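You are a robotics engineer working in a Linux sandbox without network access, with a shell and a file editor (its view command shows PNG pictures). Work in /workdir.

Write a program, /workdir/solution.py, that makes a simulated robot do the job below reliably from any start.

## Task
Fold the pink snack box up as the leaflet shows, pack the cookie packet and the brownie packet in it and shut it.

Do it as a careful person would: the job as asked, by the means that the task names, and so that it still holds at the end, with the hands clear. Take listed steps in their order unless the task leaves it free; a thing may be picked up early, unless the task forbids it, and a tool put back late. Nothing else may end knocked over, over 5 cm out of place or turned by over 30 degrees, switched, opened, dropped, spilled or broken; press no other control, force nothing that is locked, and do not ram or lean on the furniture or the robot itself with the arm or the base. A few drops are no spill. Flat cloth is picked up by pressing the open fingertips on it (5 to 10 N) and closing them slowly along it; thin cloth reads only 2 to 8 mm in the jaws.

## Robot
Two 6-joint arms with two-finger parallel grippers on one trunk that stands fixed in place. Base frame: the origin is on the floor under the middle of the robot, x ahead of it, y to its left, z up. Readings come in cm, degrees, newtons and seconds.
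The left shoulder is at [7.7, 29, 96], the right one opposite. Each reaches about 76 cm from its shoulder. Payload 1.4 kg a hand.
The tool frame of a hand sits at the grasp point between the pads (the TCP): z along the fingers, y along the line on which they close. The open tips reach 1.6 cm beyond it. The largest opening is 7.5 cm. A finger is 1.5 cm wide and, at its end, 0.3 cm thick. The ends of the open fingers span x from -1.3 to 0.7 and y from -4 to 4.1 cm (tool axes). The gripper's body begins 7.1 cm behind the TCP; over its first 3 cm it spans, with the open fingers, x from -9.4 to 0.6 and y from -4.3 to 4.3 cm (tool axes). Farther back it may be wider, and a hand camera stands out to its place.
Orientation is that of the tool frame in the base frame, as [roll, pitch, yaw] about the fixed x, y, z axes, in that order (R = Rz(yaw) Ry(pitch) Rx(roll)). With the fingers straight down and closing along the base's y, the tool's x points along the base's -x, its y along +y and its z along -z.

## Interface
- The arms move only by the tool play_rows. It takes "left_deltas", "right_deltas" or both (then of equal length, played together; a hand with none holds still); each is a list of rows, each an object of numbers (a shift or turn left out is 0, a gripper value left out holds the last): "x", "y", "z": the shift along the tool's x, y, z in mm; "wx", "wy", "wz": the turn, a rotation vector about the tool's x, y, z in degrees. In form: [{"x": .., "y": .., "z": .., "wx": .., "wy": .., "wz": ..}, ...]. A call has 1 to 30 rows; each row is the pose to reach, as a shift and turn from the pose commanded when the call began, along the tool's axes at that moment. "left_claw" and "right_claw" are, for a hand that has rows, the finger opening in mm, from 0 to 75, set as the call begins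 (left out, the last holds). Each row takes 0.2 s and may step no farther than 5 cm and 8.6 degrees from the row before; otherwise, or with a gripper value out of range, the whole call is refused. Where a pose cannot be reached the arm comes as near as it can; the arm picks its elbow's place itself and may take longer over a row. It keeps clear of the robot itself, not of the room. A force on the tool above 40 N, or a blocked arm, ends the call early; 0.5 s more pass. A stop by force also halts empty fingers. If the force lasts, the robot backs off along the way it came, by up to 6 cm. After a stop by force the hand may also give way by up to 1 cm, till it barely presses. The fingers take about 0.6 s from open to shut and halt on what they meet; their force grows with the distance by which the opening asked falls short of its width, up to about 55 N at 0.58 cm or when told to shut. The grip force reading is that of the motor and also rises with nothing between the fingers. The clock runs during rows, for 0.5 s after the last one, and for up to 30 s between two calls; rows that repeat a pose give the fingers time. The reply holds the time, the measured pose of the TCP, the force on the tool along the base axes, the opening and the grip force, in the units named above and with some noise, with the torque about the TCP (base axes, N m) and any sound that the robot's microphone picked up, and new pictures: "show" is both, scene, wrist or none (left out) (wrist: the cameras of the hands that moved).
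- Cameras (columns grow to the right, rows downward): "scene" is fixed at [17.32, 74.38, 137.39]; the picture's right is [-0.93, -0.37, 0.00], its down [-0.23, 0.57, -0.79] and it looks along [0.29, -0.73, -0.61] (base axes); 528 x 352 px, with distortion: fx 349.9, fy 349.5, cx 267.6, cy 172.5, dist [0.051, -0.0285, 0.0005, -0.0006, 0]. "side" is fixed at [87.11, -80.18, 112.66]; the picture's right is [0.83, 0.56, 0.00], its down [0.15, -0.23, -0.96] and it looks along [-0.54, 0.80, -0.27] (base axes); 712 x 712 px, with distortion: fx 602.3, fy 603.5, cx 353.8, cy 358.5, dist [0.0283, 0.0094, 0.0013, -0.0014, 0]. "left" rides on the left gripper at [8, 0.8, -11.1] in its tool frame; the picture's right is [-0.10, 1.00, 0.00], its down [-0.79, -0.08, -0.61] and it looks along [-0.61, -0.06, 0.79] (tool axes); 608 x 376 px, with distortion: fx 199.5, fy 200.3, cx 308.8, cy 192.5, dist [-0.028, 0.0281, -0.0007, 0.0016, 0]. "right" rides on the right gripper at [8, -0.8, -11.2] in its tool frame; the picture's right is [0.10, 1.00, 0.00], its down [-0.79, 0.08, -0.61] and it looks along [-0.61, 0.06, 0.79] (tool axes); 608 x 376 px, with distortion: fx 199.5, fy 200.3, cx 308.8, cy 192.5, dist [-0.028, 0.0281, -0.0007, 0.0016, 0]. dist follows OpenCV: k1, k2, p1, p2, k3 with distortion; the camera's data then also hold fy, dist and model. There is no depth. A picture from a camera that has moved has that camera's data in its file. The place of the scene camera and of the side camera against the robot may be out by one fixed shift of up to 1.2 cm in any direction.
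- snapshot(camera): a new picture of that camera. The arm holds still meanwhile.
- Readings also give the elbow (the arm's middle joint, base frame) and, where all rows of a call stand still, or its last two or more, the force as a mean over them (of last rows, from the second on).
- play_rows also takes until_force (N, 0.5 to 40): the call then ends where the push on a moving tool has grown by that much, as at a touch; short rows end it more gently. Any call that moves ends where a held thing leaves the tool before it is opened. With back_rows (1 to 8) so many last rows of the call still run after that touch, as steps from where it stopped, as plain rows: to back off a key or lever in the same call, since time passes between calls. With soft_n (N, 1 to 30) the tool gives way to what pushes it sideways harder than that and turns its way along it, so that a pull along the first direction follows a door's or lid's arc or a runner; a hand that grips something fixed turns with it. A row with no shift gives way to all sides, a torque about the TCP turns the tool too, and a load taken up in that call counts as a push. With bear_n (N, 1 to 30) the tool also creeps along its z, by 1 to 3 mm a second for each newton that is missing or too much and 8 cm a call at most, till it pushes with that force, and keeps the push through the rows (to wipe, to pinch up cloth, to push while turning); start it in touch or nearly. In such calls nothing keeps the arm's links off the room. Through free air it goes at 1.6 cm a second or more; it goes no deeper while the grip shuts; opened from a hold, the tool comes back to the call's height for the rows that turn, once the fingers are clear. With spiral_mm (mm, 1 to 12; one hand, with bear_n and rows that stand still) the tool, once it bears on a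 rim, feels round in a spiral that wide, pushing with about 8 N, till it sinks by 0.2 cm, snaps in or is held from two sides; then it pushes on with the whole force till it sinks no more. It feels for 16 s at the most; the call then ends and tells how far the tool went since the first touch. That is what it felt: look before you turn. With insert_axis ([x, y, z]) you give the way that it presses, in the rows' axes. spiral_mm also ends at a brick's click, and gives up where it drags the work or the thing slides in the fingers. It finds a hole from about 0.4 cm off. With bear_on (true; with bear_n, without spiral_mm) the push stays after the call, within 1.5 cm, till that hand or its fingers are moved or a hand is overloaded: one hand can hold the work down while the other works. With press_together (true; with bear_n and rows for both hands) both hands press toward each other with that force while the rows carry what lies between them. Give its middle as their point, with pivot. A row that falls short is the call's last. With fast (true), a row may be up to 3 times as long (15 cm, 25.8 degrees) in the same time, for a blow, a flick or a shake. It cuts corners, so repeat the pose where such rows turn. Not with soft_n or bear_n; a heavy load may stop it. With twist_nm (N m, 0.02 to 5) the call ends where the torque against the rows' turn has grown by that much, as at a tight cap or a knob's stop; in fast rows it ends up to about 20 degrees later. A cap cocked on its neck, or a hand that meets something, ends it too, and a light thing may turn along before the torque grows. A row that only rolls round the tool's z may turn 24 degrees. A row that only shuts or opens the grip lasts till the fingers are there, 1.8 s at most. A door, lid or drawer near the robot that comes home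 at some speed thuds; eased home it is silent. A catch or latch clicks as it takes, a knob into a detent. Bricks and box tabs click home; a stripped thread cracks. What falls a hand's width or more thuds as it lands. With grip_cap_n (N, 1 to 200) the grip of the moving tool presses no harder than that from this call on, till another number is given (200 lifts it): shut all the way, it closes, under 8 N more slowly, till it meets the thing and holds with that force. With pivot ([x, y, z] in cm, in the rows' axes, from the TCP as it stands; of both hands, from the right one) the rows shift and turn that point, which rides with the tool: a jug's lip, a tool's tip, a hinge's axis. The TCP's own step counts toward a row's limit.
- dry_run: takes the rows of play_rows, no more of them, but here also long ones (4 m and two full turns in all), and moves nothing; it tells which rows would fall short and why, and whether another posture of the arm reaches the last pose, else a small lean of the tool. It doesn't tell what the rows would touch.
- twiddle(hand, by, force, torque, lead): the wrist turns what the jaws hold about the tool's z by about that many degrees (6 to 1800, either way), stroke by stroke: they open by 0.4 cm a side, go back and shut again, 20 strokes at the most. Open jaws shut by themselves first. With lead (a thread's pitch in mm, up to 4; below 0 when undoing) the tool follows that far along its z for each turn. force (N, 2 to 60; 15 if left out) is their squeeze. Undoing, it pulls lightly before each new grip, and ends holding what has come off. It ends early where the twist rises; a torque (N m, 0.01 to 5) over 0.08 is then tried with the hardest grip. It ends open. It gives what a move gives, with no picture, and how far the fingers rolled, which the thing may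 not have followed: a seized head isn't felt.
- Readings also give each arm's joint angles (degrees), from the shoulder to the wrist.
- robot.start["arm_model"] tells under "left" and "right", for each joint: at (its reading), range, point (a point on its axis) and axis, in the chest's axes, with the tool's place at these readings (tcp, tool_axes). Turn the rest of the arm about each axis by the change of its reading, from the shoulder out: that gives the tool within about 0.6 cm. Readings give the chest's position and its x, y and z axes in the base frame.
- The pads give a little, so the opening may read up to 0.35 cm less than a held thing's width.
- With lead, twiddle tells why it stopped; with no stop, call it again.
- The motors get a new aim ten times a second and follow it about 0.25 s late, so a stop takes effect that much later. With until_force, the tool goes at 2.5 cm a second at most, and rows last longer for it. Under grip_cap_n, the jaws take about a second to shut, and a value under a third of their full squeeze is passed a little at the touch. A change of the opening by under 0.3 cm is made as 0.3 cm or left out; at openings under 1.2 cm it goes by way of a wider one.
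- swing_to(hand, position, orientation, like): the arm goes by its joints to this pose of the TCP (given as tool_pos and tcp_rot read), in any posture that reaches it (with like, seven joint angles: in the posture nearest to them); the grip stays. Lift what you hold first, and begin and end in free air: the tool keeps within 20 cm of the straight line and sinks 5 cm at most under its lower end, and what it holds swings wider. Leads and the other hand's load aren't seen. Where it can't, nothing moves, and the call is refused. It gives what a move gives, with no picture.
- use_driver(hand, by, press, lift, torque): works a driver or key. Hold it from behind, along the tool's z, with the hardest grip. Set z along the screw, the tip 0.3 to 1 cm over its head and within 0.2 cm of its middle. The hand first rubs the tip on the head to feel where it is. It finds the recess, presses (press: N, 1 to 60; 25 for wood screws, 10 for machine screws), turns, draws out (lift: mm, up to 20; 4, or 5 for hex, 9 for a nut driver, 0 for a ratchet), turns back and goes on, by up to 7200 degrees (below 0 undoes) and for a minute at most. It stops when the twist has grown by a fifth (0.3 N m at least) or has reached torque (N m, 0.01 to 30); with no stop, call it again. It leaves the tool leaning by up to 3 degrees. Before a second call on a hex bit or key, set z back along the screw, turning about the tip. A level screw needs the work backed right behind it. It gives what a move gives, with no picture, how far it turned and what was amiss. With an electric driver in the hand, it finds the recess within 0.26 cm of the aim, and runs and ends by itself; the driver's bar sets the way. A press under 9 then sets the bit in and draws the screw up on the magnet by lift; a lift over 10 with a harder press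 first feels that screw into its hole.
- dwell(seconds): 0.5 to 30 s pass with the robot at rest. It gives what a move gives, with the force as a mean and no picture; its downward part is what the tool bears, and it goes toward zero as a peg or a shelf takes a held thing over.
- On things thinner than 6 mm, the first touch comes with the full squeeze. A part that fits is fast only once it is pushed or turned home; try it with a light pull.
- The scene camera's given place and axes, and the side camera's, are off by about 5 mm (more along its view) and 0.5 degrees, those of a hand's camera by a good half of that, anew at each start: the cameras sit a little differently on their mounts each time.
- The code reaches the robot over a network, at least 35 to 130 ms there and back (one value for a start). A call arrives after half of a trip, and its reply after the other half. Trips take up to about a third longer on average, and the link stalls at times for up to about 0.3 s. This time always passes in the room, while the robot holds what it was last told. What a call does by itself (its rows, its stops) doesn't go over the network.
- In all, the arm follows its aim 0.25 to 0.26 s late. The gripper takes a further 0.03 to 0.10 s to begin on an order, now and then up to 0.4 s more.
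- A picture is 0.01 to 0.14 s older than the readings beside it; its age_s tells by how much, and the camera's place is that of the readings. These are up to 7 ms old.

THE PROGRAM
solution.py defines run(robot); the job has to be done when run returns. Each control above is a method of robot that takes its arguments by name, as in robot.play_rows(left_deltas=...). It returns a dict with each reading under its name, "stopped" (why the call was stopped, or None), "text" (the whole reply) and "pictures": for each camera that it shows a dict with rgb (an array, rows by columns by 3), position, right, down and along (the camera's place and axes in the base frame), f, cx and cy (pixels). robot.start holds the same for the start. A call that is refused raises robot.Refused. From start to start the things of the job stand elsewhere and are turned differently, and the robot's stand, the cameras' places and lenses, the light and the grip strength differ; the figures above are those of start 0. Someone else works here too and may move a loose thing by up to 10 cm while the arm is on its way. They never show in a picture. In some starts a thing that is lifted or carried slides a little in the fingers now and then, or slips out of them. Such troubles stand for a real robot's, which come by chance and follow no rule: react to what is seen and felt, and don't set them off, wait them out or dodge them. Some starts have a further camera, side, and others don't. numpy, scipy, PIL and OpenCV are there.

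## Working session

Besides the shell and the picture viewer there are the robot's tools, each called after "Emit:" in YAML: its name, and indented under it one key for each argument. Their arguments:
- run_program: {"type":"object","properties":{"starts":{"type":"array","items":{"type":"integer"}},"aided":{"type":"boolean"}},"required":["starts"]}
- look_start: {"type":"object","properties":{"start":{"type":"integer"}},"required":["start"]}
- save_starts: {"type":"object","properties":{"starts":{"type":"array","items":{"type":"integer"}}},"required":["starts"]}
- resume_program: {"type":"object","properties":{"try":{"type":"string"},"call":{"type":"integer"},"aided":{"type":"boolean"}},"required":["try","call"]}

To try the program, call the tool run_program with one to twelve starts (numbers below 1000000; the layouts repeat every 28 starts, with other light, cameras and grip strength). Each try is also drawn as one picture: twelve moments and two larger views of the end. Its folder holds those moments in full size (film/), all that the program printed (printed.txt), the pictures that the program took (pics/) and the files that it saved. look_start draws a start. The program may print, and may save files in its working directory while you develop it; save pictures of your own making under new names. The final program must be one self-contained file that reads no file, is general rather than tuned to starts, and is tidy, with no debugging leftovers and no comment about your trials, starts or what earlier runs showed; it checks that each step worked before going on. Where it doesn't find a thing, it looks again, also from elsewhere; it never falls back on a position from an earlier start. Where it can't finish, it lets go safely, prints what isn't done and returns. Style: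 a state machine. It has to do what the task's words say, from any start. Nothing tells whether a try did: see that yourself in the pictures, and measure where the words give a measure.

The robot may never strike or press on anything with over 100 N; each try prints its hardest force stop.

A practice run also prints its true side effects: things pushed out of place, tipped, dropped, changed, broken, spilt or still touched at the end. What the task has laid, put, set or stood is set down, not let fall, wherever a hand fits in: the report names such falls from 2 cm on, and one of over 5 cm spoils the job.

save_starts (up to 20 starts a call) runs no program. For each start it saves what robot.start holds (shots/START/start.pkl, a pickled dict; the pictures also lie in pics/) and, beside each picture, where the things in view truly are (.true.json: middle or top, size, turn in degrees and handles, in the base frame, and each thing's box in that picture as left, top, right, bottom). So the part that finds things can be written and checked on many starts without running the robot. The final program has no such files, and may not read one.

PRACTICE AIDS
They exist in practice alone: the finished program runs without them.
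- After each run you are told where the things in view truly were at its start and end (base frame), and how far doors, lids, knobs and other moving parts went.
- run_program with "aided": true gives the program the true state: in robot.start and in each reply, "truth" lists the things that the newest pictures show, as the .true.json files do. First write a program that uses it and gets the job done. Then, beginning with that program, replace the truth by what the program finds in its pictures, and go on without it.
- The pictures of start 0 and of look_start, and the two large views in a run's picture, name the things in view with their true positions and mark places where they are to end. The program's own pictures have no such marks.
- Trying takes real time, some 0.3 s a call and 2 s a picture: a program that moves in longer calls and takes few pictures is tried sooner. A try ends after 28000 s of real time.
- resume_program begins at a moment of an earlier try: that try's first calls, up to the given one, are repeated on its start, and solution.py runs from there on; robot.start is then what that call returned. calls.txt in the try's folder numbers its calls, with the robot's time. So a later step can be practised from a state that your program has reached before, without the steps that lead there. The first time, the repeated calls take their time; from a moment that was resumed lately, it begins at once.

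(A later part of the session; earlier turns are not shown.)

```bash
cd /workdir; cat src/job.py
```

```text
# ---------------------------------------------------------------- choosing poses
ORIGIN = np.zeros(3)
OUTLINE_POINTS = RIM_POINT[(RIM_JOINED < 0) & ~RIM_SLOT][::3]
CREASE = 0.85    # N cm that a centimetre of crease resists with


def heading(azimuth, dip):
    return np.array([cos(dip) * cos(azimuth), cos(dip) * sin(azimuth), -sin(dip)])


def hands(azimuths, dips, roll=30):
    """Tool axes with the fingers pointing each of these ways, at every roll."""
    return [aim(heading(a, d), heading(a, d - 90)) @ rot(UP, r) for a in azimuths for d in dips for r in range(0, 360, roll)]


def placed(point, R, at=TIP, force=ORIGIN):
    """The step with these axes that has this point of the tool at that point."""
    return Step(pose(R, point - R @ at), force, at)


def lowest(R):
    """The part of the shut fingertips that meets a level surface first."""
    x, y = np.clip(-R[2, :2] / 0.15, -1, 1)
    return np.array([0.75 * x - 0.05, 0.3 * y, 1.6])


def against(frames, push, angle, R):
    """The step at which a finger, its tip behind the push's point, just touches the panels' outside."""
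    *point, force = (value(angle) if callable(value) else value for value in (*push.point, push.force))
    ks = [NAMES.index(n) for n in push.panels]
    F, balls = frames[ks[0]], hand_balls(push.opening)[:FINGER_BALLS]
    finger = -math.copysign(1, R[:, 1] @ F[:3, 2])
    step = placed(apply(F, (*point, 0)), R, TIP + (0, finger * push.opening / 2, 0), F[:3, 2] * force)
    balls = balls[balls[:, 1] * finger > 0] if push.opening else balls
    P = apply(inv(F) @ step.T, balls[:, :3])
    beside = np.maximum((P[:, :2] @ FENCES[ks, :, :2].transpose(0, 2, 1) + FENCES[ks, None, :, 2]).max(-1).min(0), 0)
    over = beside < balls[:, 3]
    return step.moved(-F[:3, 2] * (P[over, 2] + np.sqrt(balls[over, 3] ** 2 - beside[over] ** 2)).max())


def between(keys, values, at):
    """The tool axes at this place between the keys."""
    k = np.interp(at, keys, np.arange(len(keys)))
    i = min(int(k), len(keys) - 2)
    return blend(pose(values[i]), pose(values[i + 1]), k - i)[:3, :3]


def cheapest(costs, links):
    """The cheapest way to pick one of each layer, and what it costs."""
    total, before = costs[0], []
    for cost, link in zip(costs[1:], links):
        ways = total[:, None] + link
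        total = cost + ways.min(0)
        before.append(ways.argmin(0))
    chain = [int(total.argmin())]
    for best in before[::-1]:
        chain.insert(0, int(best[chain[0]]))
    return chain, total.min()


def span(a, b, size):
    return np.linspace(a, b, max(2, math.ceil(abs(b - a) / size) + 1))


def ramp(angles, values):
    return lambda angle: np.interp(angle, angles, values)


# What is pushed, where, the box's state at each angle, and how hard. With an opening, the panel lies between the
# fingers. Sway lists other angles that the back wall may take meanwhile.
Push = collections.namedtuple('Push', 'panels point state force opening sway', defaults=[0.0, ()])
# A flap that is rolled over: where along its crease, the hand's tilt along it, the camera's side and the first lean.
Roll = collections.namedtuple('Roll', 'flap place tilt camera lean')


# ---------------------------------------------------------------- the job
class Job:
    def __init__(self, robot):
        self.rig = Rig(robot)
        self.world = self.rig.world
        self.grips = {}

    def step(self, point, R, at=TIP, force=ORIGIN):
        """A step given in the box's frame."""
        B = self.world.box()
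        return placed(apply(B, point), B[:3, :3] @ R, np.asarray(at, float), B[:3, :3] @ force)

    def imagine(self, place=None, tip=None, **angles):
        """The estimate as it would be with the box placed, tipped or folded otherwise."""
        x = self.world.x.copy()
        if place is not None:
            x[World.PLACE] = place
        if tip is not None:
            x[World.TIP] = tip
        for name, angle in angles.items():
            x[self.world.index(name)] = angle
        return x

    def frames(self, **changes):
        return self.world.frames(self.imagine(**changes))

    def level(self):
        """The axes of the box as it would stand flat on the table."""
        return rot(UP, self.world.x[World.PLACE][2])

    def choose(self, side, options, other=None):
        """Of options (cost, poses, result) the result with the least cost and trouble, and that sum."""
        other = self.rig.arms[OTHER[side]].balls() if other is None else other
        strain = self.rig.arms[side].strain
        bounded = [(cost + max(strain(T) for T, _, _ in poses), cost, poses, result) for cost, poses, result in options]
        best, least = None, np.inf
        for bound, cost, poses, result in sorted(bounded, key=lambda option: option[0]):
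            if bound >= least:
                break
            worst = 0.0
            for T, opening, frames in poses:
                worst = max(worst, self.rig.trouble(side, T, opening, frames, other))
                if cost + worst >= least:
                    break
            else:
                best, least = result, cost + worst
                chosen = poses  #D
        explain(self, side, least, chosen, other)  #D
        return best, least

    def plan_push(self, side, push, keys, first=None):
        """Tool axes for a push at these angles, so that the arm has room all the way and turns little."""
        arm, other, level = self.rig.arms[side], self.rig.arms[OTHER[side]].balls(), self.level()
        lids, on_lid = [self.frames(back=a) for a in push.sway], CARRIES[NAMES.index('lid')][:, None, None]
        trouble = lambda step, frames: self.rig.trouble(side, step.T, push.opening, [frames] + [np.where(on_lid, F, frames) for F in lids], other)
        layers, costs, joints = [], [], []
        for angle in keys:
            frames, options = self.world.frames(push.state(angle)), []
            normal = frames[NAMES.index(push.panels[0])][:3, 2]
            for R in [first] if first is not None and not layers else PUSH_AXES:
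                _, across, facing = normal @ level @ R
                if facing > -0.5 and (abs(across) > 0.65 or not push.opening) or R is first:
                    step = against(frames, push, angle, level @ R)
                    cost = (max(-facing - (0.2 if push.opening else 0.1), facing - 0.75 - 0.25 * abs(normal[2]), 0) / 0.4) ** 2
                    cost += step.force @ step.force * (1 - facing ** 2) / 40
                    options.append((arm.strain(step.T), cost, step, R, np.sign(across) * push.opening))
            options.sort(key=lambda option: option[0])
            options = options[:max(20, sum(option[0] < 1.5 for option in options))]
            entering = not layers and not push.opening
            costs.append(np.array([cost + max(trouble(step, frames), entering and trouble(step.back(ENTRY), frames))
                                   for _, cost, step, _, _ in options]))
            joints.append([(*solve_arm(side, step.T)[0] * (1, 1, 1, 1, 1, 0.7), 100 * finger) for _, _, step, _, finger in options])
            layers.append([option[3] for option in options])
        links, tried = [(cdist(a, b) / 70) ** 2 for a, b in zip(joints, joints[1:])], {}
        for _ in range(150):
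            chain, total = cheapest(costs, links)
            axes = [layer[i] for layer, i in zip(layers, chain)]
            new = [link for link in zip(itertools.count(), chain, chain[1:]) if link not in tried]
            for k, i, j in new:
                worst = max(trouble(self.push_step(push, a, between(keys, axes, a)), self.world.frames(push.state(a)))
                            for a in np.linspace(keys[k], keys[k + 1], 5)[1:-1])
                tried[k, i, j] = extra = max(2 * worst - costs[k][i] - costs[k + 1][j], 0)
                links[k][i, j] += extra
                if extra > 1:
                    links[k] += 0.1 * extra * np.outer(*(np.exp(-(cdist(q, [q[n]])[:, 0] / 40) ** 2) for q, n in zip(joints[k:], (i, j))))
            if not new:
                break
        explain(self, side, total, [(self.push_step(push, a, between(keys, axes, a)).T, push.opening, self.world.frames(push.state(a))) for a in span(keys[0], keys[-1], 7)], other)  #D
        return axes

    def push_step(self, push, angle, axes, loaded=False):
        step = against(self.world.frames(push.state(angle)), push, angle, self.level() @ axes)
        return step if loaded else step.pushing(ORIGIN)

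    def pusher(self, side, push, keys, first=None):
        """A function that gives the steps of this push from one angle to another; only a rising one bears its force."""
        axes = self.plan_push(side, push, keys, first)
        return lambda a, b: [self.push_step(push, c, between(keys, axes, c), b > a) for c in span(a, b, 7)]

    def wait(self, seconds):
        for part in np.diff(span(0, seconds, 30)):
            self.rig.take(self.rig.robot.dwell(seconds=max(float(part), 0.5)))

    def look(self, *cameras, otherwise=()):
        fit, views = self.rig.look(*cameras, otherwise=otherwise)
        report(self.rig, fit, views)  #D
        return fit

    def survey(self, side, names, otherwise=()):
        """Bring this hand's camera to where it sees these panels well, and look."""
        rig, frames = self.rig, self.world.frames()
        arm, ks = rig.arms[side], [NAMES.index(n) for n in names]
        mine = np.isin(RIM_PANEL, ks)
        F = frames[RIM_PANEL[mine]]
        X = np.einsum('nij,nj->ni', F[:, :3, :3], RIM_POINT[mine])[::3] + F[::3, :3, 3]
        middle, lens, options = X.mean(0), self.world.lens[side][:3, 3], []
        now = solve_arm(side, arm.goal.T)[0]
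        for R in hands(range(0, 360, 45), (80, 62, 45), 45):
            eye = middle - R @ (-0.25, 0, 0.97) * 23
            T = pose(R, eye - R @ lens)
            if arm.strain(T) < 0.5:
                seen = (first_hit(frames, eye, X)[1] > 0.96) & ~hidden(rig.arms[OTHER[side]].balls(), eye, X)
                turn = np.linalg.norm((solve_arm(side, T)[0] - now) * SWEEP)
                options.append((3 * (1 - seen.mean()) + (turn / 60) ** 2 + R[2, 2] + 1, [(T, arm.opening, frames)], T))
        rig.travel(side, self.choose(side, options)[0])
        return self.look(side, otherwise=otherwise)

    # ------------------------------------------------------------ holding
    def press(self, side, step, force, above=2.5):
        """Hold the card down with the shut fingertips."""
        self.rig.travel(side, step.moved(above * UP), 0)
        self.rig.settle(side, 0.25)
        self.rig.move({side: [step.moved(0.2 * UP).pushing(-1.5 * UP), step.pushing(-force * UP)]}, speed=3.5)
        brief(self.rig, side, 'press')  #D

    def unpress(self, side):
        free = self.rig.arms[side].goal.pushing(ORIGIN)
        self.rig.move({side: [free, free.moved(2.5 * UP)]}, speed=6)

    def shut_on(self, side, name, force=200):
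        """Shut the fingers on this panel; tells whether they have it."""
        self.rig.move({}, claws={side: 0}, rest=2, grip_cap_n=force)
        brief(self.rig, side, 'shut')  #D
        if self.rig.arms[side].opening > 0.1:
            self.grips[side] = name
        return side in self.grips

    def grip_pose(self, side):
        return inv(self.world.frames()[NAMES.index(self.grips[side])]) @ self.rig.arms[side].pose()

    def carry(self, side, states, speed=5.0, turn=25.0):
        """Take the panel that this hand grips through these states of the box."""
        k, G = NAMES.index(self.grips[side]), self.grip_pose(side)
        self.rig.move({side: [Step(self.world.frames(x)[k] @ G, at=ORIGIN) for x in states]}, speed, turn)
        self.world.suppose(states[-1])
        brief(self.rig, side, 'carried')  #D

    def let_go(self, side, opening=2.5, back=5.5):
        self.rig.insist({}, claws={side: opening}, grip_cap_n=200)
        self.rig.insist({side: self.rig.arms[side].goal.back(back)}, speed=6)
        self.grips.pop(side, None)

    # ------------------------------------------------------------ the first grip
    def begin(self):
        dev_begin(self.rig)  #D
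        t = truth_of(self.rig.robot.start) if not REAL else {k: v for e in self.rig.robot.log for k, v in truth_of(e).items()}  #D
        self.snacks = [(np.array(t[n + ' packet']['centre'][:2]), t[n + ' packet']['yaw']) for n in ('cookie', 'brownie')]  #D
        self.rig.things = np.array([[*(c + d * np.array([-sin(a), cos(a)])), 76.3, 3.0] for c, a in self.snacks for d in (-3, 0, 3)])
        a, b = (complex(*c) for c, _ in self.snacks)
        self.board = (a + b) / 2, (a - b) / abs(a - b)
        xs = apply(self.world.box(), OUTLINE_POINTS)[:, 0]
        self.depth = xs.min(), xs.max()
        return 'lift_ear'

    def park(self, *sides):
        for side in sides:
            if np.linalg.norm(self.rig.arms[side].goal.T[:3, 3] - PARK[side][:3, 3]) > 1:
                self.rig.travel(side, PARK[side])

    def ear_step(self, ear, axes, angle, inside=0.0, below=0.0, force=ORIGIN):
        """The step with the outer finger's face at the end of this ear; the force is along and across the ear."""
        s = SIGN[ear[-1]]
        along, across = np.array([s * cos(angle), 0, sin(angle)]), np.array([-s * sin(angle), 0, cos(angle)])
        point = (s * 8.5, -8.3, 0) + 5.7 * along - (s * inside, 0, below)
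        at = (lowest(axes)[0], np.sign(axes[0, 1] * s) * EAR_OPENING / 2, 1.6)
        return self.step(point, axes, at, -force[0] * along + force[1] * across)

    def plan_ear(self):
        """The ear, the hand and its axes, and the other hand's press, with which the first fold is easiest."""
        plans, flat = [], self.world.frames()
        for ear, side in itertools.product(('ear_fL', 'ear_fR'), BASE):
            s, options = SIGN[ear[-1]], []
            for tilt, camera in itertools.product((0, -10, 10, -20, 20, -30, 30), (-1, 1)):
                axes = rot((0, s, 0), 7) @ aim((0, sin(tilt), -cos(tilt)), (0, camera, 0))
                steps = [self.ear_step(ear, axes, a, below=b) for a, b in ((0, -0.2), (100, 1.5), (100, -2))]
                options.append(((tilt / 30) ** 2, [(p.T, EAR_OPENING, flat) for p in steps], (axes, steps)))
            (axes, steps), cost = self.choose(side, options, FAR_AWAY)
            plans.append((cost + 0.6 * (ear != 'ear_fL') + 0.3 * (side == 'right'), ear, side, axes, steps))
        best, least = None, np.inf
        for cost, ear, side, axes, steps in sorted(plans, key=lambda plan: plan[0]):
            if cost >= least:
                break
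            holder, options = OTHER[side], []
            for u, v in itertools.product((2, 5.5), (0, 4.5, 8)):
                point = apply(self.world.box(), (-SIGN[ear[-1]] * u, v - 8.3, CARD))
                way = math.degrees(math.atan2(*(point - BASE[holder])[1::-1]))
                for R in hands((way - 40, way, way + 40), (78, 68, 58, 48), 45):
                    step = placed(point, R, lowest(R))
                    options.append((((1 + R[2, 2]) / 0.3) ** 2 + 0.04 * v + 0.02 * u, [(step.pushing(-12 * UP), 0, flat)], (step, v)))
< truncated lines 287-566 >
...ld.loosen(0.4, 1.5)
        self.look('left', 'right')
        return 'fold_ears'

    # ------------------------------------------------------------ ears and side walls
    def shift_box(self, holder):
        """Slide the held box to where the other hand works best."""
        self.park(OTHER[holder])
        way = self.way_to((44, 0, -90))
        print('shift to', way[-1])  #D
        self.hold(holder, 0)
        self.carry(holder, [self.imagine(place) for place in way], speed=7)
        self.hold(holder)
        self.world.loosen(0.5, 2)
        self.look(holder)

    def fold_ear(self, side, ear, top, seconds):
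        """Sweep an ear round far beyond square, so that it springs back to square."""
        rig, s = self.rig, SIGN[ear[-1]]
        push = Push((ear,), (s * 12.8, 8.3 * (1 if 'b' in ear else -1)), lambda a: self.imagine(**{ear: a}), 1.2, sway=(81, 92))
        first = self.world.angle(ear) - 15
        steps = self.pusher(side, push, span(first, top, 45))
        rig.travel(side, steps(first, first)[0].back(ENTRY), 0)
        self.look(side)
        rig.move({side: steps(first, first)[0]}, speed=6)
        rig.move({side: steps(first, top)}, speed=6, turn=40)
        brief(rig, side, 'swept')  #D
        self.wait(seconds)
        rig.move({side: steps(top, 70)}, speed=7, turn=40)
        self.world.expect(8.0, **{ear: 92})
        if 'b' in ear:
            self.world.expect(6.0, back=72)
        self.world.loosen(0.3, 1)
        self.survey(side, (ear,))
        brief(rig, side, 'rest')  #D

    def fold_ears(self):
        """While one hand holds the front wall, the other folds in the two ears on its side."""
        holder = next(iter(self.grips))
        side = OTHER[holder]
        if holder == 'right':
            self.shift_box(holder)
        for ear in ('ear_b', 'ear_f'):
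            self.fold_ear(side, ear + side[0].upper(), 158, 4)
            if self.world.angle(ear + side[0].upper()) < 78:
                return None
        return 'hand_over' if side == 'left' else 'square_back'

    def hand_over(self):
        G = self.plan_grip('left', 'front', (-3, -4, -5), [self.world.x, self.rolled(1)], PINCH_OPENING)
        if not self.take('left', 'front', G):
            return None
        self.hold('right', 0)
        self.let_go('right')
        self.hold('left')
        return 'fold_ears'

    def square_back(self):
        """Folding the ears leaves the back wall leaning out; push it upright again."""
        rig, first = self.rig, self.world.angle('back') - 6
        lean = Push(('lid', 'wingR'), (6.0, 17.5), lambda a: self.imagine(back=a, lid=0), ramp((80, 95), (0.4, 1.0)))
        push = self.pusher('right', lean, (first, 95))
        start = push(first, first)[0]
        rig.travel('right', start.back(ENTRY), 0)
        rig.move({'right': start}, speed=8)
        rig.move({'right': push(first, 95)}, speed=6, rest=5)
        brief(rig, 'right', 'squared')  #D
        rig.move({'right': push(95, 76)}, speed=4)
        brief(rig, 'right', 'left')  #D
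        self.world.expect(2.5, back=86, lid=1)
        return 'fold_side'

    def rolled(self, s):
        """The box rolled about its other side's crease, so that the flap on this side is off the table."""
        other = {'outer' + ('L' if s > 0 else 'R'): ROLL} if self.world.angle('outer' + ('L' if s > 0 else 'R')) < 45 else {}
        return self.imagine(tip=(0, -s * ROLL, HALF_X * sin(ROLL)), **other)

    def bent(self, name, angle):
        """The estimate with this flap bent so far; an inner wall shares the bend with its wall's top."""
        if name.startswith('inner'):
            top = min(0.75 * angle, 25 + 0.4 * angle, 65)
            return self.imagine(**{'outer' + name[-1]: 90, 'top' + name[-1]: top, name: angle - top})
        return self.imagine(**{name: angle})

    def roll_axes(self, roll, lean):
        """The tool axes that straddle a flap's crease, in the frame of the panel that carries it."""
        k = NAMES.index(roll.flap)
        along, out = np.abs(AXIS[k]), -cross(AXIS[k], UP)
        return rot(AXIS[k], -lean) @ aim(sin(roll.tilt) * along - cos(roll.tilt) * out, roll.camera * along)

    def rolling(self, roll, angle, force=0.0):
        """The step and opening at which one fingertip bends a flap so far while the other is behind its wall."""
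        k, frames = NAMES.index(roll.flap), self.world.frames(self.bent(roll.flap, angle))
        inner = roll.flap.startswith('inner')
        wall, flap = frames[NAMES.index('outer' + roll.flap[-1] if inner else 'lid')], frames[k]
        point = PIVOT[k] + roll.place * np.abs(AXIS[k]) - (3.8 if inner else 3.0) * cross(AXIS[k], UP)
        tip = apply(flap, point - (CARD / 2 + 0.45 * max(cos(angle), 0)) * UP)
        opening = max(apply(inv(wall), tip)[2], 0) + np.interp(angle, (100, 140, 180), (1.0, 0.3, 0.05))
        R = self.roll_axes(roll, np.interp(angle, (0, 80), (roll.lean, 0)))
        at = np.array([0, np.sign(R[2, 1]) * opening / 2, 1.6])
        return placed(tip, wall[:3, :3] @ R, at, force * flap[:3, 2]), opening

    def roll_poses(self, roll):
        return [(*self.rolling(roll, a, 3.5), self.world.frames(self.bent(roll.flap, a))) for a in (0, 50, 110, 175)]

    def roll_over(self, side, roll, force, lift=0.0):
        """Roll a flap over its crease and squeeze it against its wall."""
        rig = self.rig
        for a, b in zip(ROLL_KEYS, ROLL_KEYS[1:]):
            step, opening = self.rolling(roll, b, force)
            rig.insist({side: step}, claws={side: opening}, speed=4, rest=0)
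            brief(rig, side, f'roll {b}')  #D
        rig.insist({side: self.rolling(roll, 180)[0].moved(lift * UP)}, claws={side: 0}, speed=1.5, rest=3, grip_cap_n=20)
        brief(rig, side, 'shut')  #D

    def fold_side(self):
        """Push a side flap upright, roll its inner wall over the ears and squeeze it home."""
        rig, holder = self.rig, next(iter(self.grips))
        side = OTHER[holder]
        s, S = SIDE[side], side[0].upper()
        outer, inner = 'outer' + S, 'inner' + S
        flap = Push((inner,), (s * 18.4, 0), lambda a: self.imagine(**{outer: a}), 1.4)

        def raising(roll, lean, a, loaded=False):
            R = rot((0, -s, 0), 90) @ self.roll_axes(roll, np.interp(a, (20, 90), (lean, roll.lean)))
            return self.push_step(flap._replace(point=(s * 18.4, roll.place)), a, R, loaded)
        options = []
        for tilt, v, lean in itertools.product((22, 30, 38), (0, -1), (50, 40, 32)):
            roll = Roll(inner, v, tilt, -1, 22)
            poses = self.roll_poses(roll) + [(raising(roll, lean, a).T, 0, self.frames(**{outer: a})) for a in (20, 55)]
            options.append((tilt / 100 - 0.1 * v + (50 - lean) / 40, poses, (roll, lean)))
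        (roll, lean), _ = self.choose(side, options)
        print('side', roll, lean)  #D
        under = lambda: raising(roll, lean, 20)
        rig.travel(side, under().moved(self.level() @ (s * 3.5, 0, 0)).back(4), 0)
        self.look(side)
        flat = self.world.x.copy()
        self.hold(holder, 0)
        start = under()
        self.carry(holder, [self.rolled(s)])
        rig.move({side: [start.moved(self.level() @ (s * 3.5, 0, 0)), start]}, speed=5)
        brief(rig, side, 'under')  #D
        self.carry(holder, [flat])
        self.hold(holder, 8)
        rig.move({side: [raising(roll, lean, a, True) for a in span(20, 88, 7)]}, speed=6)
        brief(rig, side, 'outer')  #D
        if REAL and _last.get('B', 90) < 76: return None  #D
        self.roll_over(side, roll, 3.3, 0.7)
        self.world.suppose(self.bent(inner, 180))
        self.grips[side] = outer
        self.home = rig.arms[side].goal.pushing(ORIGIN)
        return 'lock_side'

    def clicked(self, since):
        return any('click' in e['text'] for e in self.rig.robot.log if e['n'] > since)

    def lock_side(self):
        """Squeeze the inner wall home and draw it down, so that its tabs drop into their slots."""
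        rig, (holder, side) = self.rig, self.grips
        home, since, s = self.home, rig.robot.n - 1, SIDE[side]
        roll = Roll('inner' + side[0].upper(), 0, 22, -1, 22)
        about = lambda step, a: Step(pose(None, apply(step.T, TIP)) @ pose(rot(self.level() @ (0, s, 0), a)) @ pose(None, -apply(step.T, TIP)) @ step.T, step.force)
        def do(tag, path, w, cap):
            if not self.clicked(since):
                rig.insist({side: path}, claws={side: w}, speed=2, rest=3, grip_cap_n=cap)
                brief(rig, side, tag)  #D
        for cap, pull, lean in ((6, 11, 0), (10, 16, 0), (5, 10, -10), (3, 7, 8)):
            do('squeeze', home, 0, 200 if rig.arms[side].opening > 1.1 else 25)
            do(f'drag {cap} {lean}', [about(home, lean).pushing(-3 * UP), about(home, lean).moved(-0.7 * UP).pushing(-pull * UP)], 0, cap)
            do('unload', home.moved(-0.9 * UP), 0, 25)
            do('ease', home, 1.8, 25)
            if self.clicked(since):
                break
        rig.insist({side: home.moved(-0.5 * UP)}, claws={side: 0}, rest=2, grip_cap_n=30)
        rig.insist({}, claws={side: 3.0}, rest=3)
        brief(rig, side, 'open')  #D
        if REAL and _last['t' + side[0].upper()] + _last['i' + side[0].upper()] < 172:
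            return None
        rig.insist({side: home}, claws={side: 0}, rest=2, grip_cap_n=30)
        brief(rig, side, 'end')  #D
        self.world.expect(2.0, **{n + side[0].upper(): 90 for n in ('outer', 'top', 'inner', 'ear_f', 'ear_b')})
        self.world.expect(3.0, front=87, back=88)
        self.world.loosen(0.4, 1.5)
        if side == 'left':
            return 'take_lid'
        if holder in self.grips:
            self.hold(holder, 0)
            self.let_go(holder)
        self.hold(side)
        return 'fold_side'

    # ------------------------------------------------------------ the lid's flaps
    def take_lid(self):
        """The left hand takes the lid across its wing, and the right hand lets go of the box."""
        self.let_go('left', back=7)
        k, frames, options = NAMES.index('lid'), self.world.frames(), []
        for y, dip, camera in itertools.product((16, 18), (15, 25, 35, 45), (-1, 1)):
            G = pose(aim((cos(dip), -sin(dip), 0), (0, camera, 0)), (-6.7, y, CARD / 2))
            poses = [(frames[k] @ G @ pose(None, (0, 0, -d)), PINCH_OPENING, frames) for d in (0, 9)]
            options.append((((dip - 28) / 25) ** 2, poses, G))
        if not self.take('left', 'lid', self.choose('left', options)[0], 7.5):
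            return None
        self.hold('right', 0)
        self.let_go('right', back=7)
        return 'fold_tuck'

    def fold_flap(self, side, name, places, seconds):
        """Roll a flap of the lid flat against it and keep it so, that it springs back to square."""
        rig, options = self.rig, []
        for place, tilt, camera, lean in itertools.product(places, range(-5, -70, -10), (-1, 1), (15, 0)):
            roll = Roll(name, place, tilt, camera, lean)
            start, opening = self.rolling(roll, -22, 3.5)
            poses = self.roll_poses(roll) + [(step, opening, self.world.frames()) for step in (start, start.back(3))]
            options.append((-tilt / 60 + (15 - lean) / 40, poses, roll))
        roll = self.choose(side, options)[0]
        print(roll)  #D
        start, opening = self.rolling(roll, -22)
        rig.travel(side, start.back(3), opening)
        self.look(side)
        rig.move({side: self.rolling(roll, -22)[0]}, speed=5)
        self.roll_over(side, roll, 3.5)
        self.shut_on(side, 'lid', 25)
        self.wait(seconds)
        brief(rig, side, 'held')  #D
        self.world.suppose(self.bent(name, 178))
        return roll

    def free_flap(self, side, roll):
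        for a in (150, 125, 100):
            step, opening = self.rolling(roll, a)
            self.rig.insist({side: step}, claws={side: opening}, speed=5, rest=0, grip_cap_n=200)
        self.grips.pop(side, None)
        self.rig.insist({side: self.rig.arms[side].goal.back(6)}, speed=7)
        self.world.expect(6.0, **{roll.flap: 100})
        self.world.loosen(0.4, 1.5)
        self.look(side)
        brief(self.rig, side, 'free')  #D

    def fold_tuck(self):
        self.free_flap('right', self.fold_flap('right', 'tuck', (2, 4), 10))
        return 'fold_wings'

    def fold_wings(self):
        right = self.fold_flap('right', 'wingR', (18.3,), 1)
        self.let_go('left', back=9)
        self.free_flap('left', self.fold_flap('left', 'wingL', (18.3,), 3))
        self.free_flap('right', right)
        return 'close_lid'

    # ------------------------------------------------------------ closing
    def hold_ridge(self, side, states, force):
        """Hold the box down by the top of the side wall."""
        frames, options = [self.world.frames(x) for x in states], []
        for v, R in itertools.product((-2, 1), hands(range(0, 360, 22), (65, 55, 45, 35), 30)):
            step = self.step((SIDE[side] * 8.55, v, WALL + CARD), R, lowest(R))
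            options.append(((R[2, 2] + 1) * 3, [(step.moved(0.2 * UP).pushing(-force * UP), 0, F) for F in frames], step))
        step = self.choose(side, options)[0]
        held = inv(self.world.box()) @ step.T
        self.rig.travel(side, step.moved(2.5 * UP), 0)
        self.look(side)
        self.press(side, Step(self.world.box() @ held, at=step.at), force, 1.2)

    def close_lid(self):
        rig, first = self.rig, self.world.angle('lid') - 8
        self.park('right')
        self.hold_ridge('left', [self.imagine(lid=a) for a in (0, 30, 60, 90)], 7)
        push = self.pusher('right', Push(('lid',), (2.5, 21.5), lambda a: self.imagine(lid=a), 1.3), span(first, 90, 35))
        rig.travel('right', push(first, first)[0].back(ENTRY), 0)
        self.look('right')
        rig.move({'right': push(first, first)[0]}, speed=6)
        rig.move({'right': push(first, 40)}, speed=6)
        brief(rig, 'right', 'half')  #D
        for a in (50, 60, 70, 80, 90):  #D
            rig.move({'right': push(a - 10, a)}, speed=3)  #D
            brief(rig, 'right', f'lid {a}')  #D
        self.hold('right', 8)
        self.wait(3)
        brief(rig, 'right', 'pressed')  #D
        rig.move({'right': push(90, 40)}, speed=4)
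        self.wait(3)
        brief(rig, 'right', 'off')  #D
        return None


EAR_OPENING = 5.0
PINCH_OPENING = 2.6
SCOOP_OPENING = 4.5
SAG = 4.0
ENTRY = 5.0
LIFT_TIP = 17.0
LOW_TIP = 8.0
BACK_BEND = 172.0
FORK_BEND = 118.0
PROP_TIP = 11.0
ROLL = 10.0
SIGN = {'R': 1, 'L': -1}
SIDE = {'right': 1, 'left': -1}
FAR_AWAY = np.array([[0.0, 0.0, 0.0, 1.0]])
PARK = {'left': pose(aim(heading(0, 80), heading(0, 170)), (31, 42, 97)),
        'right': pose(aim(heading(15, 80), heading(15, 170)), (31, -26, 97))}
PUSH_AXES = hands(range(0, 360, 22), (12, 25, 40, 55), 30) + hands(range(0, 360, 45), (70,), 30)
ROLL_KEYS = (0, 25, 50, 75, 100, 122, 140)
```

```bash
cd /workdir; sed -n 284,570p src/job.py
```

```text
                for R in hands((way - 40, way, way + 40), (78, 68, 58, 48), 45):
                    step = placed(point, R, lowest(R))
                    options.append((((1 + R[2, 2]) / 0.3) ** 2 + 0.04 * v + 0.02 * u, [(step.pushing(-12 * UP), 0, flat)], (step, v)))
            (step, v), more = self.choose(holder, options, np.vstack([arm_balls(side, p.T, EAR_OPENING) for p in steps]))
            if cost + more < least:
                best, least = (ear, side, axes, step, 10 + 0.6 * v), cost + more
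        print('plan_ear', best[:2], round(least, 2), best[2][:, 2], 'holder', apply(inv(self.world.box()) @ best[3].T, TIP), best[3].T[:3, 2])  #D
        return best

    def lift_ear(self):
        """One hand holds the blank down. The other lifts an ear by friction on its end and bends it up as a handle."""
        rig = self.rig
        ear, side, axes, hold, force = self.plan_ear()
        at = functools.partial(self.ear_step, ear, axes)
        self.park(OTHER[side])
        rig.travel(side, at(0, -0.5, -7), EAR_OPENING)
        self.press(OTHER[side], hold, force)
        rig.move({side: at(0, -0.5, -2.5)}, speed=6)
        self.world.loosen(0.2, 0.7)
        self.look(side)
        rig.move({side: at(0, -0.5, -0.9)}, speed=3)
        rig.settle(side)
        low = rig.touch(side, at(0, -0.5))
        brief(rig, side, f'touch {low:.2f}')  #D
        rig.move({side: [at(0, 0, low, (2.0, -1.5)), at(0, 0, low, (3.5, -0.5))]}, speed=2, rest=2)
        brief(rig, side, 'push')  #D
        rig.move({side: [at(a, 0, low, (3.5 - a / 40, min(0.9, a / 14))) for a in range(3, 52, 4)]}, speed=2, rest=3)
        brief(rig, side, 'lift')  #D
        rig.move({side: [at(40, -0.6, low), at(25, -1.0, low), at(22, -0.9, low + 1.4)]}, speed=4)
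        brief(rig, side, 'off')  #D
        rig.move({side: at(22, 0, low + 1.4, (2.5, 0))}, speed=2, rest=2)
        rig.move({side: [at(a, 0, low + 1.4, (max(3.3 - a / 25, 0), 0.9)) for a in range(26, 103, 4)]}, speed=3, rest=10)
        brief(rig, side, 'stand')  #D
        rig.move({side: [at(a, 0, low + 1.4) for a in (85, 70, 55)] + [at(45, -0.8, 0), at(45, -0.8, -5)]}, speed=7)
        self.unpress(OTHER[side])
        self.world.expect(8.0, **{ear: 55})
        self.world.loosen(0.3, 1.5)
        self.look(side)
        self.park(OTHER[side])
        return 'place_blank'

    # ------------------------------------------------------------ moving the blank
    def crowding(self, places):
        """For each of these places, how far the card would reach into the snack board or out of the room it came in."""
        F = (inv(self.world.box()) @ self.world.frames())[RIM_PANEL[::4]]
        P = np.einsum('nij,nj->ni', F[:, :3, :3], RIM_POINT[::4]) + F[:, :3, 3]
        P = P[P[:, 2] < 3.5] @ (1, 1j, 0)
        turn, middle = np.exp(1j * np.radians(places[:, 2:])), places[:, :2] @ (1, 1j)
        P = P * turn + middle[:, None]
        Q = (P - self.board[0]) / self.board[1]
        board = np.maximum(np.abs(Q.real) - 8.5, np.abs(Q.imag) - 7).min(1)
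        base = (OUTLINE[0] @ (1, 1j) * turn).real.min(1) + middle.real
        return np.maximum.reduce([1.2 - board, P.real.max(1) - self.depth[1] - 0.5, self.depth[0] - base, 0 * base])

    def way_to(self, wanted):
        """Places that lead from where the box lies to the free place nearest to the wanted one."""
        grid = lambda *axes: np.stack(np.meshgrid(*axes), -1).reshape(-1, 3).astype(float)
        now = self.world.x[World.PLACE]
        goals = grid(np.arange(30, 50), np.arange(-4, 34), np.arange(-110, -79, 5))
        goals[:, 2] += 360 * np.round((now[2] - goals[:, 2]) / 360)
        wish = (((goals - wanted) / (4, 10, np.inf)) ** 2).sum(1) + (((goals[:, 2] - wanted[2] + 180) % 360 - 180) / 12) ** 2
        goal = goals[(wish + 5 * self.crowding(goals)).argmin()]
        shifts, way = grid(np.arange(-12, 13), np.arange(-12, 13), [0]), []
        for s in span(0, 1, 1 / max(np.abs((goal - now) / (3, 3, 8)).max(), 1))[1:]:
            places = now + s * (goal - now) + shifts
            way.append(places[(np.linalg.norm(shifts, axis=1) + 4 * self.crowding(places)).argmin()])
        return way

    def pinches(self, name, depths, places, leans):
        """Ways to take a panel by its faces, as tool poses in the panel's frame."""
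        k = NAMES.index(name)
        out = cross(AXIS[k], UP) * -1
        for r, v, lean, camera in itertools.product(depths, places, leans, (-1, 1)):
            z = -cos(lean) * out - sin(lean) * np.abs(AXIS[k])
            yield pose(aim(z, camera * cross(UP, z)), PIVOT[k] + r * out + v * np.abs(AXIS[k])), r, v, lean

    def take(self, side, name, G, depth=3.0):
        """Bring the open fingers so deep round this panel and shut them."""
        rig = self.rig
        step = lambda: Step(self.world.frames()[NAMES.index(name)] @ G, at=ORIGIN)
        rig.travel(side, step().back(depth + 3), PINCH_OPENING)
        self.look(side)
        rig.move({side: step().back(depth + 0.5)}, speed=5)
        rig.settle(side, 0.2)
        rig.move({side: step()}, speed=4)
        brief(rig, side, 'round')  #D
        held = self.shut_on(side, name)
        self.world.loosen(0.4, 2)
        self.world.expect(5.0, **{name: self.world.angle(name)})
        self.look(side)
        return held

    def flat_place(self):
        """Where the box would lie with its front crease set down."""
        crease = apply(self.world.box(), (0, -HALF_Y, 0)) + HALF_Y * self.level()[:, 1]
        return np.array([*crease[:2], self.world.x[World.PLACE][2]])

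    def tipped(self, place, tip, front, back=2.0):
        """The base tipped up about the front crease, or about the front wall's free edge where that is lower."""
        raised = max(tip - front, 0)
        shift = (HALF_Y * (cos(tip) - 1) + WALL * (cos(raised) - 1)) * np.array([-sin(place[2]), cos(place[2]), 0])
        return self.imagine(place + shift, (tip, 0, HALF_Y * sin(tip) + WALL * sin(raised)), front=front, back=back)

    def place_blank(self):
        """Drag the blank by its ear to the working place; take the ear so that it can also raise the front wall."""
        way = self.way_to((42, 6, -95))
        drag = [self.imagine(place) for place in way]
        ends = [(drag[:n], 4 + 6 * (1 - n / len(drag))) for n in sorted({math.ceil(len(drag) * s / 6) for s in range(1, 7)})]
        plans = []
        for ear, side in itertools.product(('ear_fL', 'ear_fR'), BASE):
            if self.world.angle(ear) < 35:
                continue
            k, options, now = NAMES.index(ear), [], self.world.frames()
            tasks = [(states, cost, False) for states, cost in ends]
            if (ear, side) == ('ear_fL', 'left'):
                tasks.append((drag + [self.tipped(way[-1], LIFT_TIP, -SAG)], 0, True))
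            for (states, cost, raising), upright in itertools.product(tasks, (85, 65)):
                for x in states:
                    x[self.world.index(ear)] = upright
                frames = [self.world.frames(x) for x in states[::-1][:3] + states[:-3:2]]
                for G, r, _, _ in self.pinches(ear, (4.3,), (-8.9,), range(-40, 31, 7)):
                    poses = [(F[k] @ G, 0.3, F) for F in frames] + [(now[k] @ G, PINCH_OPENING, now), (now[k] @ G @ pose(None, (0, 0, -6)), 0, now)]
                    options.append((cost + (85 - upright) / 100, poses, (ear, side, G, upright, raising, min(len(states), len(way)))))
            plans.append(self.choose(side, options, FAR_AWAY))
        (ear, side, G, upright, raising, count), cost = min(plans, key=lambda plan: plan[1])
        print('place', ear, side, G[:3, 2], upright, raising, count, len(way), round(cost, 2), way[-1], self.crowding(np.array(way)).max().round(1))  #D
        self.park(OTHER[side])
        if not self.take(side, ear, G):
            return None
        self.carry(side, [self.imagine(**{ear: a}) for a in span(self.world.angle(ear), upright, 10)])
        self.carry(side, [self.imagine(place) for place in way[:count]], speed=7)
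        self.world.loosen(0.5, 2)
        self.look(side)
        if raising:
            return 'prop_lid'
        self.carry(side, [self.imagine(**{ear: a}) for a in span(upright, 62, 10)])
        self.let_go(side)
        self.world.expect(6.0, **{ear: 60})
        self.world.loosen(0.5, 2)
        self.look(side)
        return 'lift_ear' if count == len(way) and self.world.angle('ear_fL') < 35 else 'place_blank'

    # ------------------------------------------------------------ front and back wall
    @staticmethod
    def fork(state, force):
        """The push of the right hand's open fingers round the lid's wing."""
        return Push(('wingR', 'lid'), (8.4, 18.5), state, force, 7.0)

    def prop_lid(self):
        """Tip the blank up by its ear, put a finger of the right hand under the lid and set the blank down on it."""
        rig, place = self.rig, self.flat_place()
        under = self.fork(lambda a: self.tipped(place, a, 0, 0), 0)
        self.fork_axes = self.plan_push('right', under, (LOW_TIP, LIFT_TIP - 3))[0]
        prop = self.push_step(under, PROP_TIP, self.fork_axes)
        rig.travel('right', prop.moved(self.level() @ (6.5, 0, 0)), under.opening)
        self.carry('left', [self.tipped(place, a, -SAG, -2) for a in span(0, LIFT_TIP, 6)])
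        rig.move({'right': prop}, speed=5)
        brief(rig, 'right', 'under')  #D
        self.carry('left', [self.tipped(place, PROP_TIP, 0)])
        self.carry('left', [self.imagine(ear_fL=a) for a in span(self.world.angle('ear_fL'), 60, 8)])
        self.let_go('left')
        self.world.suppose(self.tipped(place, PROP_TIP - 1, -1), self.tipped(place, PROP_TIP + 2, -1))
        self.world.expect(6.0, ear_fL=58)
        self.world.expect(1.5, front=-1, back=1)
        self.world.loosen(0.5, 2, 2)
        self.survey('left', ('front', 'base'), [self.tipped(place, 0, 0, 0)])
        return 'raise_front' if self.world.x[World.TIP][0] > PROP_TIP / 2 else None

    def raise_front(self):
        """With the front wall held flat, raise the rest of the blank nearly upright, so that their crease takes the bend."""
        rig, place, options = self.rig, self.flat_place(), []
        tilt = self.fork(lambda a: self.tipped(place, a, a, min(a / 8, 5)), 0.8)
        for u, top in itertools.product((-3, 0, 3), (88, 78, 68)):
            frames = self.world.frames(tilt.state(top)), self.world.frames()
            for R in hands((30, 50, 70, 90, 110), (75, 65, 55, 45), 30):
                step = placed(apply(frames[0][1], (u, -8.6, CARD)), self.level() @ R, lowest(R))
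                poses = [(step.pushing(-11 * UP), 0, frames[0]), (step.moved(3 * UP), 0, frames[1])]
                options.append(((88 - top) / 20 + (R[2, 2] + 1) * 2, poses, (step, top)))
        (step, top), _ = self.choose('left', options)
        self.press('left', step, 11, 3.5)
        push = self.pusher('right', tilt, span(PROP_TIP, top, 30), self.fork_axes)
        rig.move({'right': push(PROP_TIP + 2, top)}, speed=8, rest=6)
        brief(rig, 'right', f'tipped {top}')  #D
        rig.move({'right': push(top, PROP_TIP + 4)}, speed=9)
        free = rig.arms['left'].goal.pushing(ORIGIN)
        rig.move({'left': [free, free.moved(self.level() @ (0, 0.4, 2.0))]}, speed=1.5)
        rig.move({'left': free.moved(self.level() @ (0, 1.5, 6.0)), 'right': self.push_step(tilt, LOW_TIP, self.fork_axes)}, speed=5)
        self.world.suppose(self.tipped(place, LOW_TIP, 0.47 * top), self.tipped(place, LOW_TIP + 3, 0.47 * top))
        self.world.expect(6.0, front=0.47 * top)
        self.world.loosen(0.7, 2.5, 1.5)
        self.survey('left', ('front', 'base'), [self.tipped(place, 0, 0.47 * top, 0)])
        return 'raise_back'

    def hold_down(self, side, points, states, force, above=2.5):
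        """Press on the best of these points of the flat card, clear of the box in all these states."""
        frames, options = [self.world.frames(x) for x in states], []
        for (n, point), R in itertools.product(enumerate(points), hands((-20, 0, 20, 45, 70, 90), (80, 70, 60, 50), 30)):
            step = placed(apply(frames[0][0], (*point, CARD)), self.level() @ R, lowest(R))
            options.append(((R[2, 2] + 1) * 4 + 0.4 * n, [(step.pushing(-force * UP), 0, F) for F in frames], step))
        self.press(side, self.choose(side, options)[0], force, above)

    def raise_back(self):
        """With the base held down, raise the lid and the back wall."""
        rig, place = self.rig, self.flat_place()
        lift = self.fork(lambda a: self.imagine(tip=ORIGIN, back=a, lid=0, wingR=0), 1.5)
        self.hold_down('left', ((-4.5, -0.5), (-3, -0.5), (-5, -2)), [self.imagine(place, ORIGIN, back=FORK_BEND + 3)], 12, 3)
        self.world.suppose(self.imagine(place))
        self.world.level()
        self.world.expect(4.0, back=1.5 * LOW_TIP)
        self.world.expect(2.0, lid=3, wingR=3)
        self.world.loosen(0.4, 1.5)
        self.look('left')
        push = self.pusher('right', lift, (2 * LOW_TIP, 55, 90, FORK_BEND), self.fork_axes)
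        rig.move({'right': push(2 * LOW_TIP, FORK_BEND)}, speed=7)
        self.wait(5)
        brief(rig, 'right', 'forked')  #D
        rig.move({'right': push(FORK_BEND, 58)}, speed=8)
        rig.move({'right': rig.arms['right'].goal.moved(self.level() @ (6.5, 0, 1.5))}, speed=8)
        self.world.expect(6.0, back=62)
        self.world.expect(2.5, lid=1, wingR=0)
        self.world.loosen(0.5, 3)
        self.unpress('left')
        self.survey('left', ('base', 'back', 'ear_bL'), [self.imagine(back=0)])
        return 'set_back' if self.world.angle('back') > 45 else None

    def set_back(self):
        """Push the lid far over the base, so that the back wall springs back to upright."""
        rig, first = self.rig, self.world.angle('back') - 7
        self.hold_down('left', ((-12, 1.5), (-15.5, 1.5), (-17.5, 1.5)), [self.imagine(back=a) for a in (BACK_BEND, 125, 100)], 14)
        down = Push(('back', 'lid', 'wingR', 'ear_bR'), (5.5, ramp((first + 5, 118), (18.5, 10.0))),
                    lambda a: self.imagine(back=a, lid=0), ramp((70, 100, 118, 135, 150), (0.5, 1.8, 4.5, 7, 13)))
        push = self.pusher('right', down, span(first, BACK_BEND, 38))
        start = push(first, first)[0]
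        rig.travel('right', start.back(ENTRY), 0)
        rig.move({'right': start}, speed=7)
        rig.move({'right': push(first, 125)}, speed=6)  #D
        brief(rig, 'right', 'half')  #D
        rig.move({'right': push(125, BACK_BEND)}, speed=4)
        self.wait(9)
        brief(rig, 'right', 'held')  #D
        rig.move({'right': push(BACK_BEND, 80)}, speed=8)
        self.world.expect(7.0, back=90)
        self.world.expect(3.0, lid=2, ear_bL=-8, ear_bR=-8)
        self.world.loosen(0.5, 3)
        self.survey('right', ('front', 'back', 'ear_bR'), [self.imagine(back=first + 7)])
        return 'take_front' if self.world.angle('back') > 72 else None

    def hold(self, side, force=7.0):
        """Press the gripped box onto the table."""
        self.rig.move({side: self.rig.arms[side].goal.pushing(-force * UP)})

    def plan_grip(self, side, name, places, states, opening, other=None):
        """The best of the ways to take this wall from above, given states that the box is to go through."""
        k, options = NAMES.index(name), []
        frames = [self.world.frames(x) for x in states]
        for G, _, v, lean in self.pinches(name, (4.0,), places, [SIDE[side] * a for a in (15, 25, 35, 45)]):
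            poses = [(F[k] @ G, opening, F) for F in frames] + [(frames[0][k] @ G @ pose(None, (0, 0, -5)), opening, frames[0])]
            options.append((((abs(lean) - 35) / 25) ** 2 + 0.1 * (5 - abs(v)), poses, G))
        return self.choose(side, options, other)[0]

    def take_front(self):
        """With the base held down, the right hand pushes the front wall upright with one finger and shuts on it."""
        rig, rest = self.rig, self.world.angle('front')
        upright = self.imagine(front=90)
        G = self.plan_grip('right', 'front', (4, 5), [upright], SCOOP_OPENING)
        top = Step(self.world.frames(upright)[NAMES.index('front')] @ G, at=ORIGIN)

        def scoop(a, before=0.0, force=0.0):
            shift = (0, SCOOP_OPENING / 2 - WALL * cos(a) - CARD / 2 - before, min(WALL * sin(a) - 4.0, 0))
            return top.moved(self.level() @ shift).pushing(self.level() @ (0, force * sin(a), force * cos(a)))
        rig.travel('right', scoop(rest, 1.2).back(6.5), SCOOP_OPENING)
        self.look('right')
        top = Step(self.frames(front=90)[NAMES.index('front')] @ G, at=ORIGIN)
        rest = self.world.angle('front')
        rig.move({'right': scoop(rest, 1.0)}, speed=5)
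        rig.move({'right': [scoop(a, 0, 3.0) for a in span(rest, 65, 5)]}, speed=3)
        brief(rig, 'right', 'scooped')  #D
        if not self.shut_on('right', 'front'):
            return None
        rig.move({'right': top})
        self.unpress('left')
        self.world.expect(3.0, front=90)
        self.world.loosen(0.4, 1.5)
        self.look('left', 'right')
        return 'fold_ears'

    # ------------------------------------------------------------ ears and side walls
```

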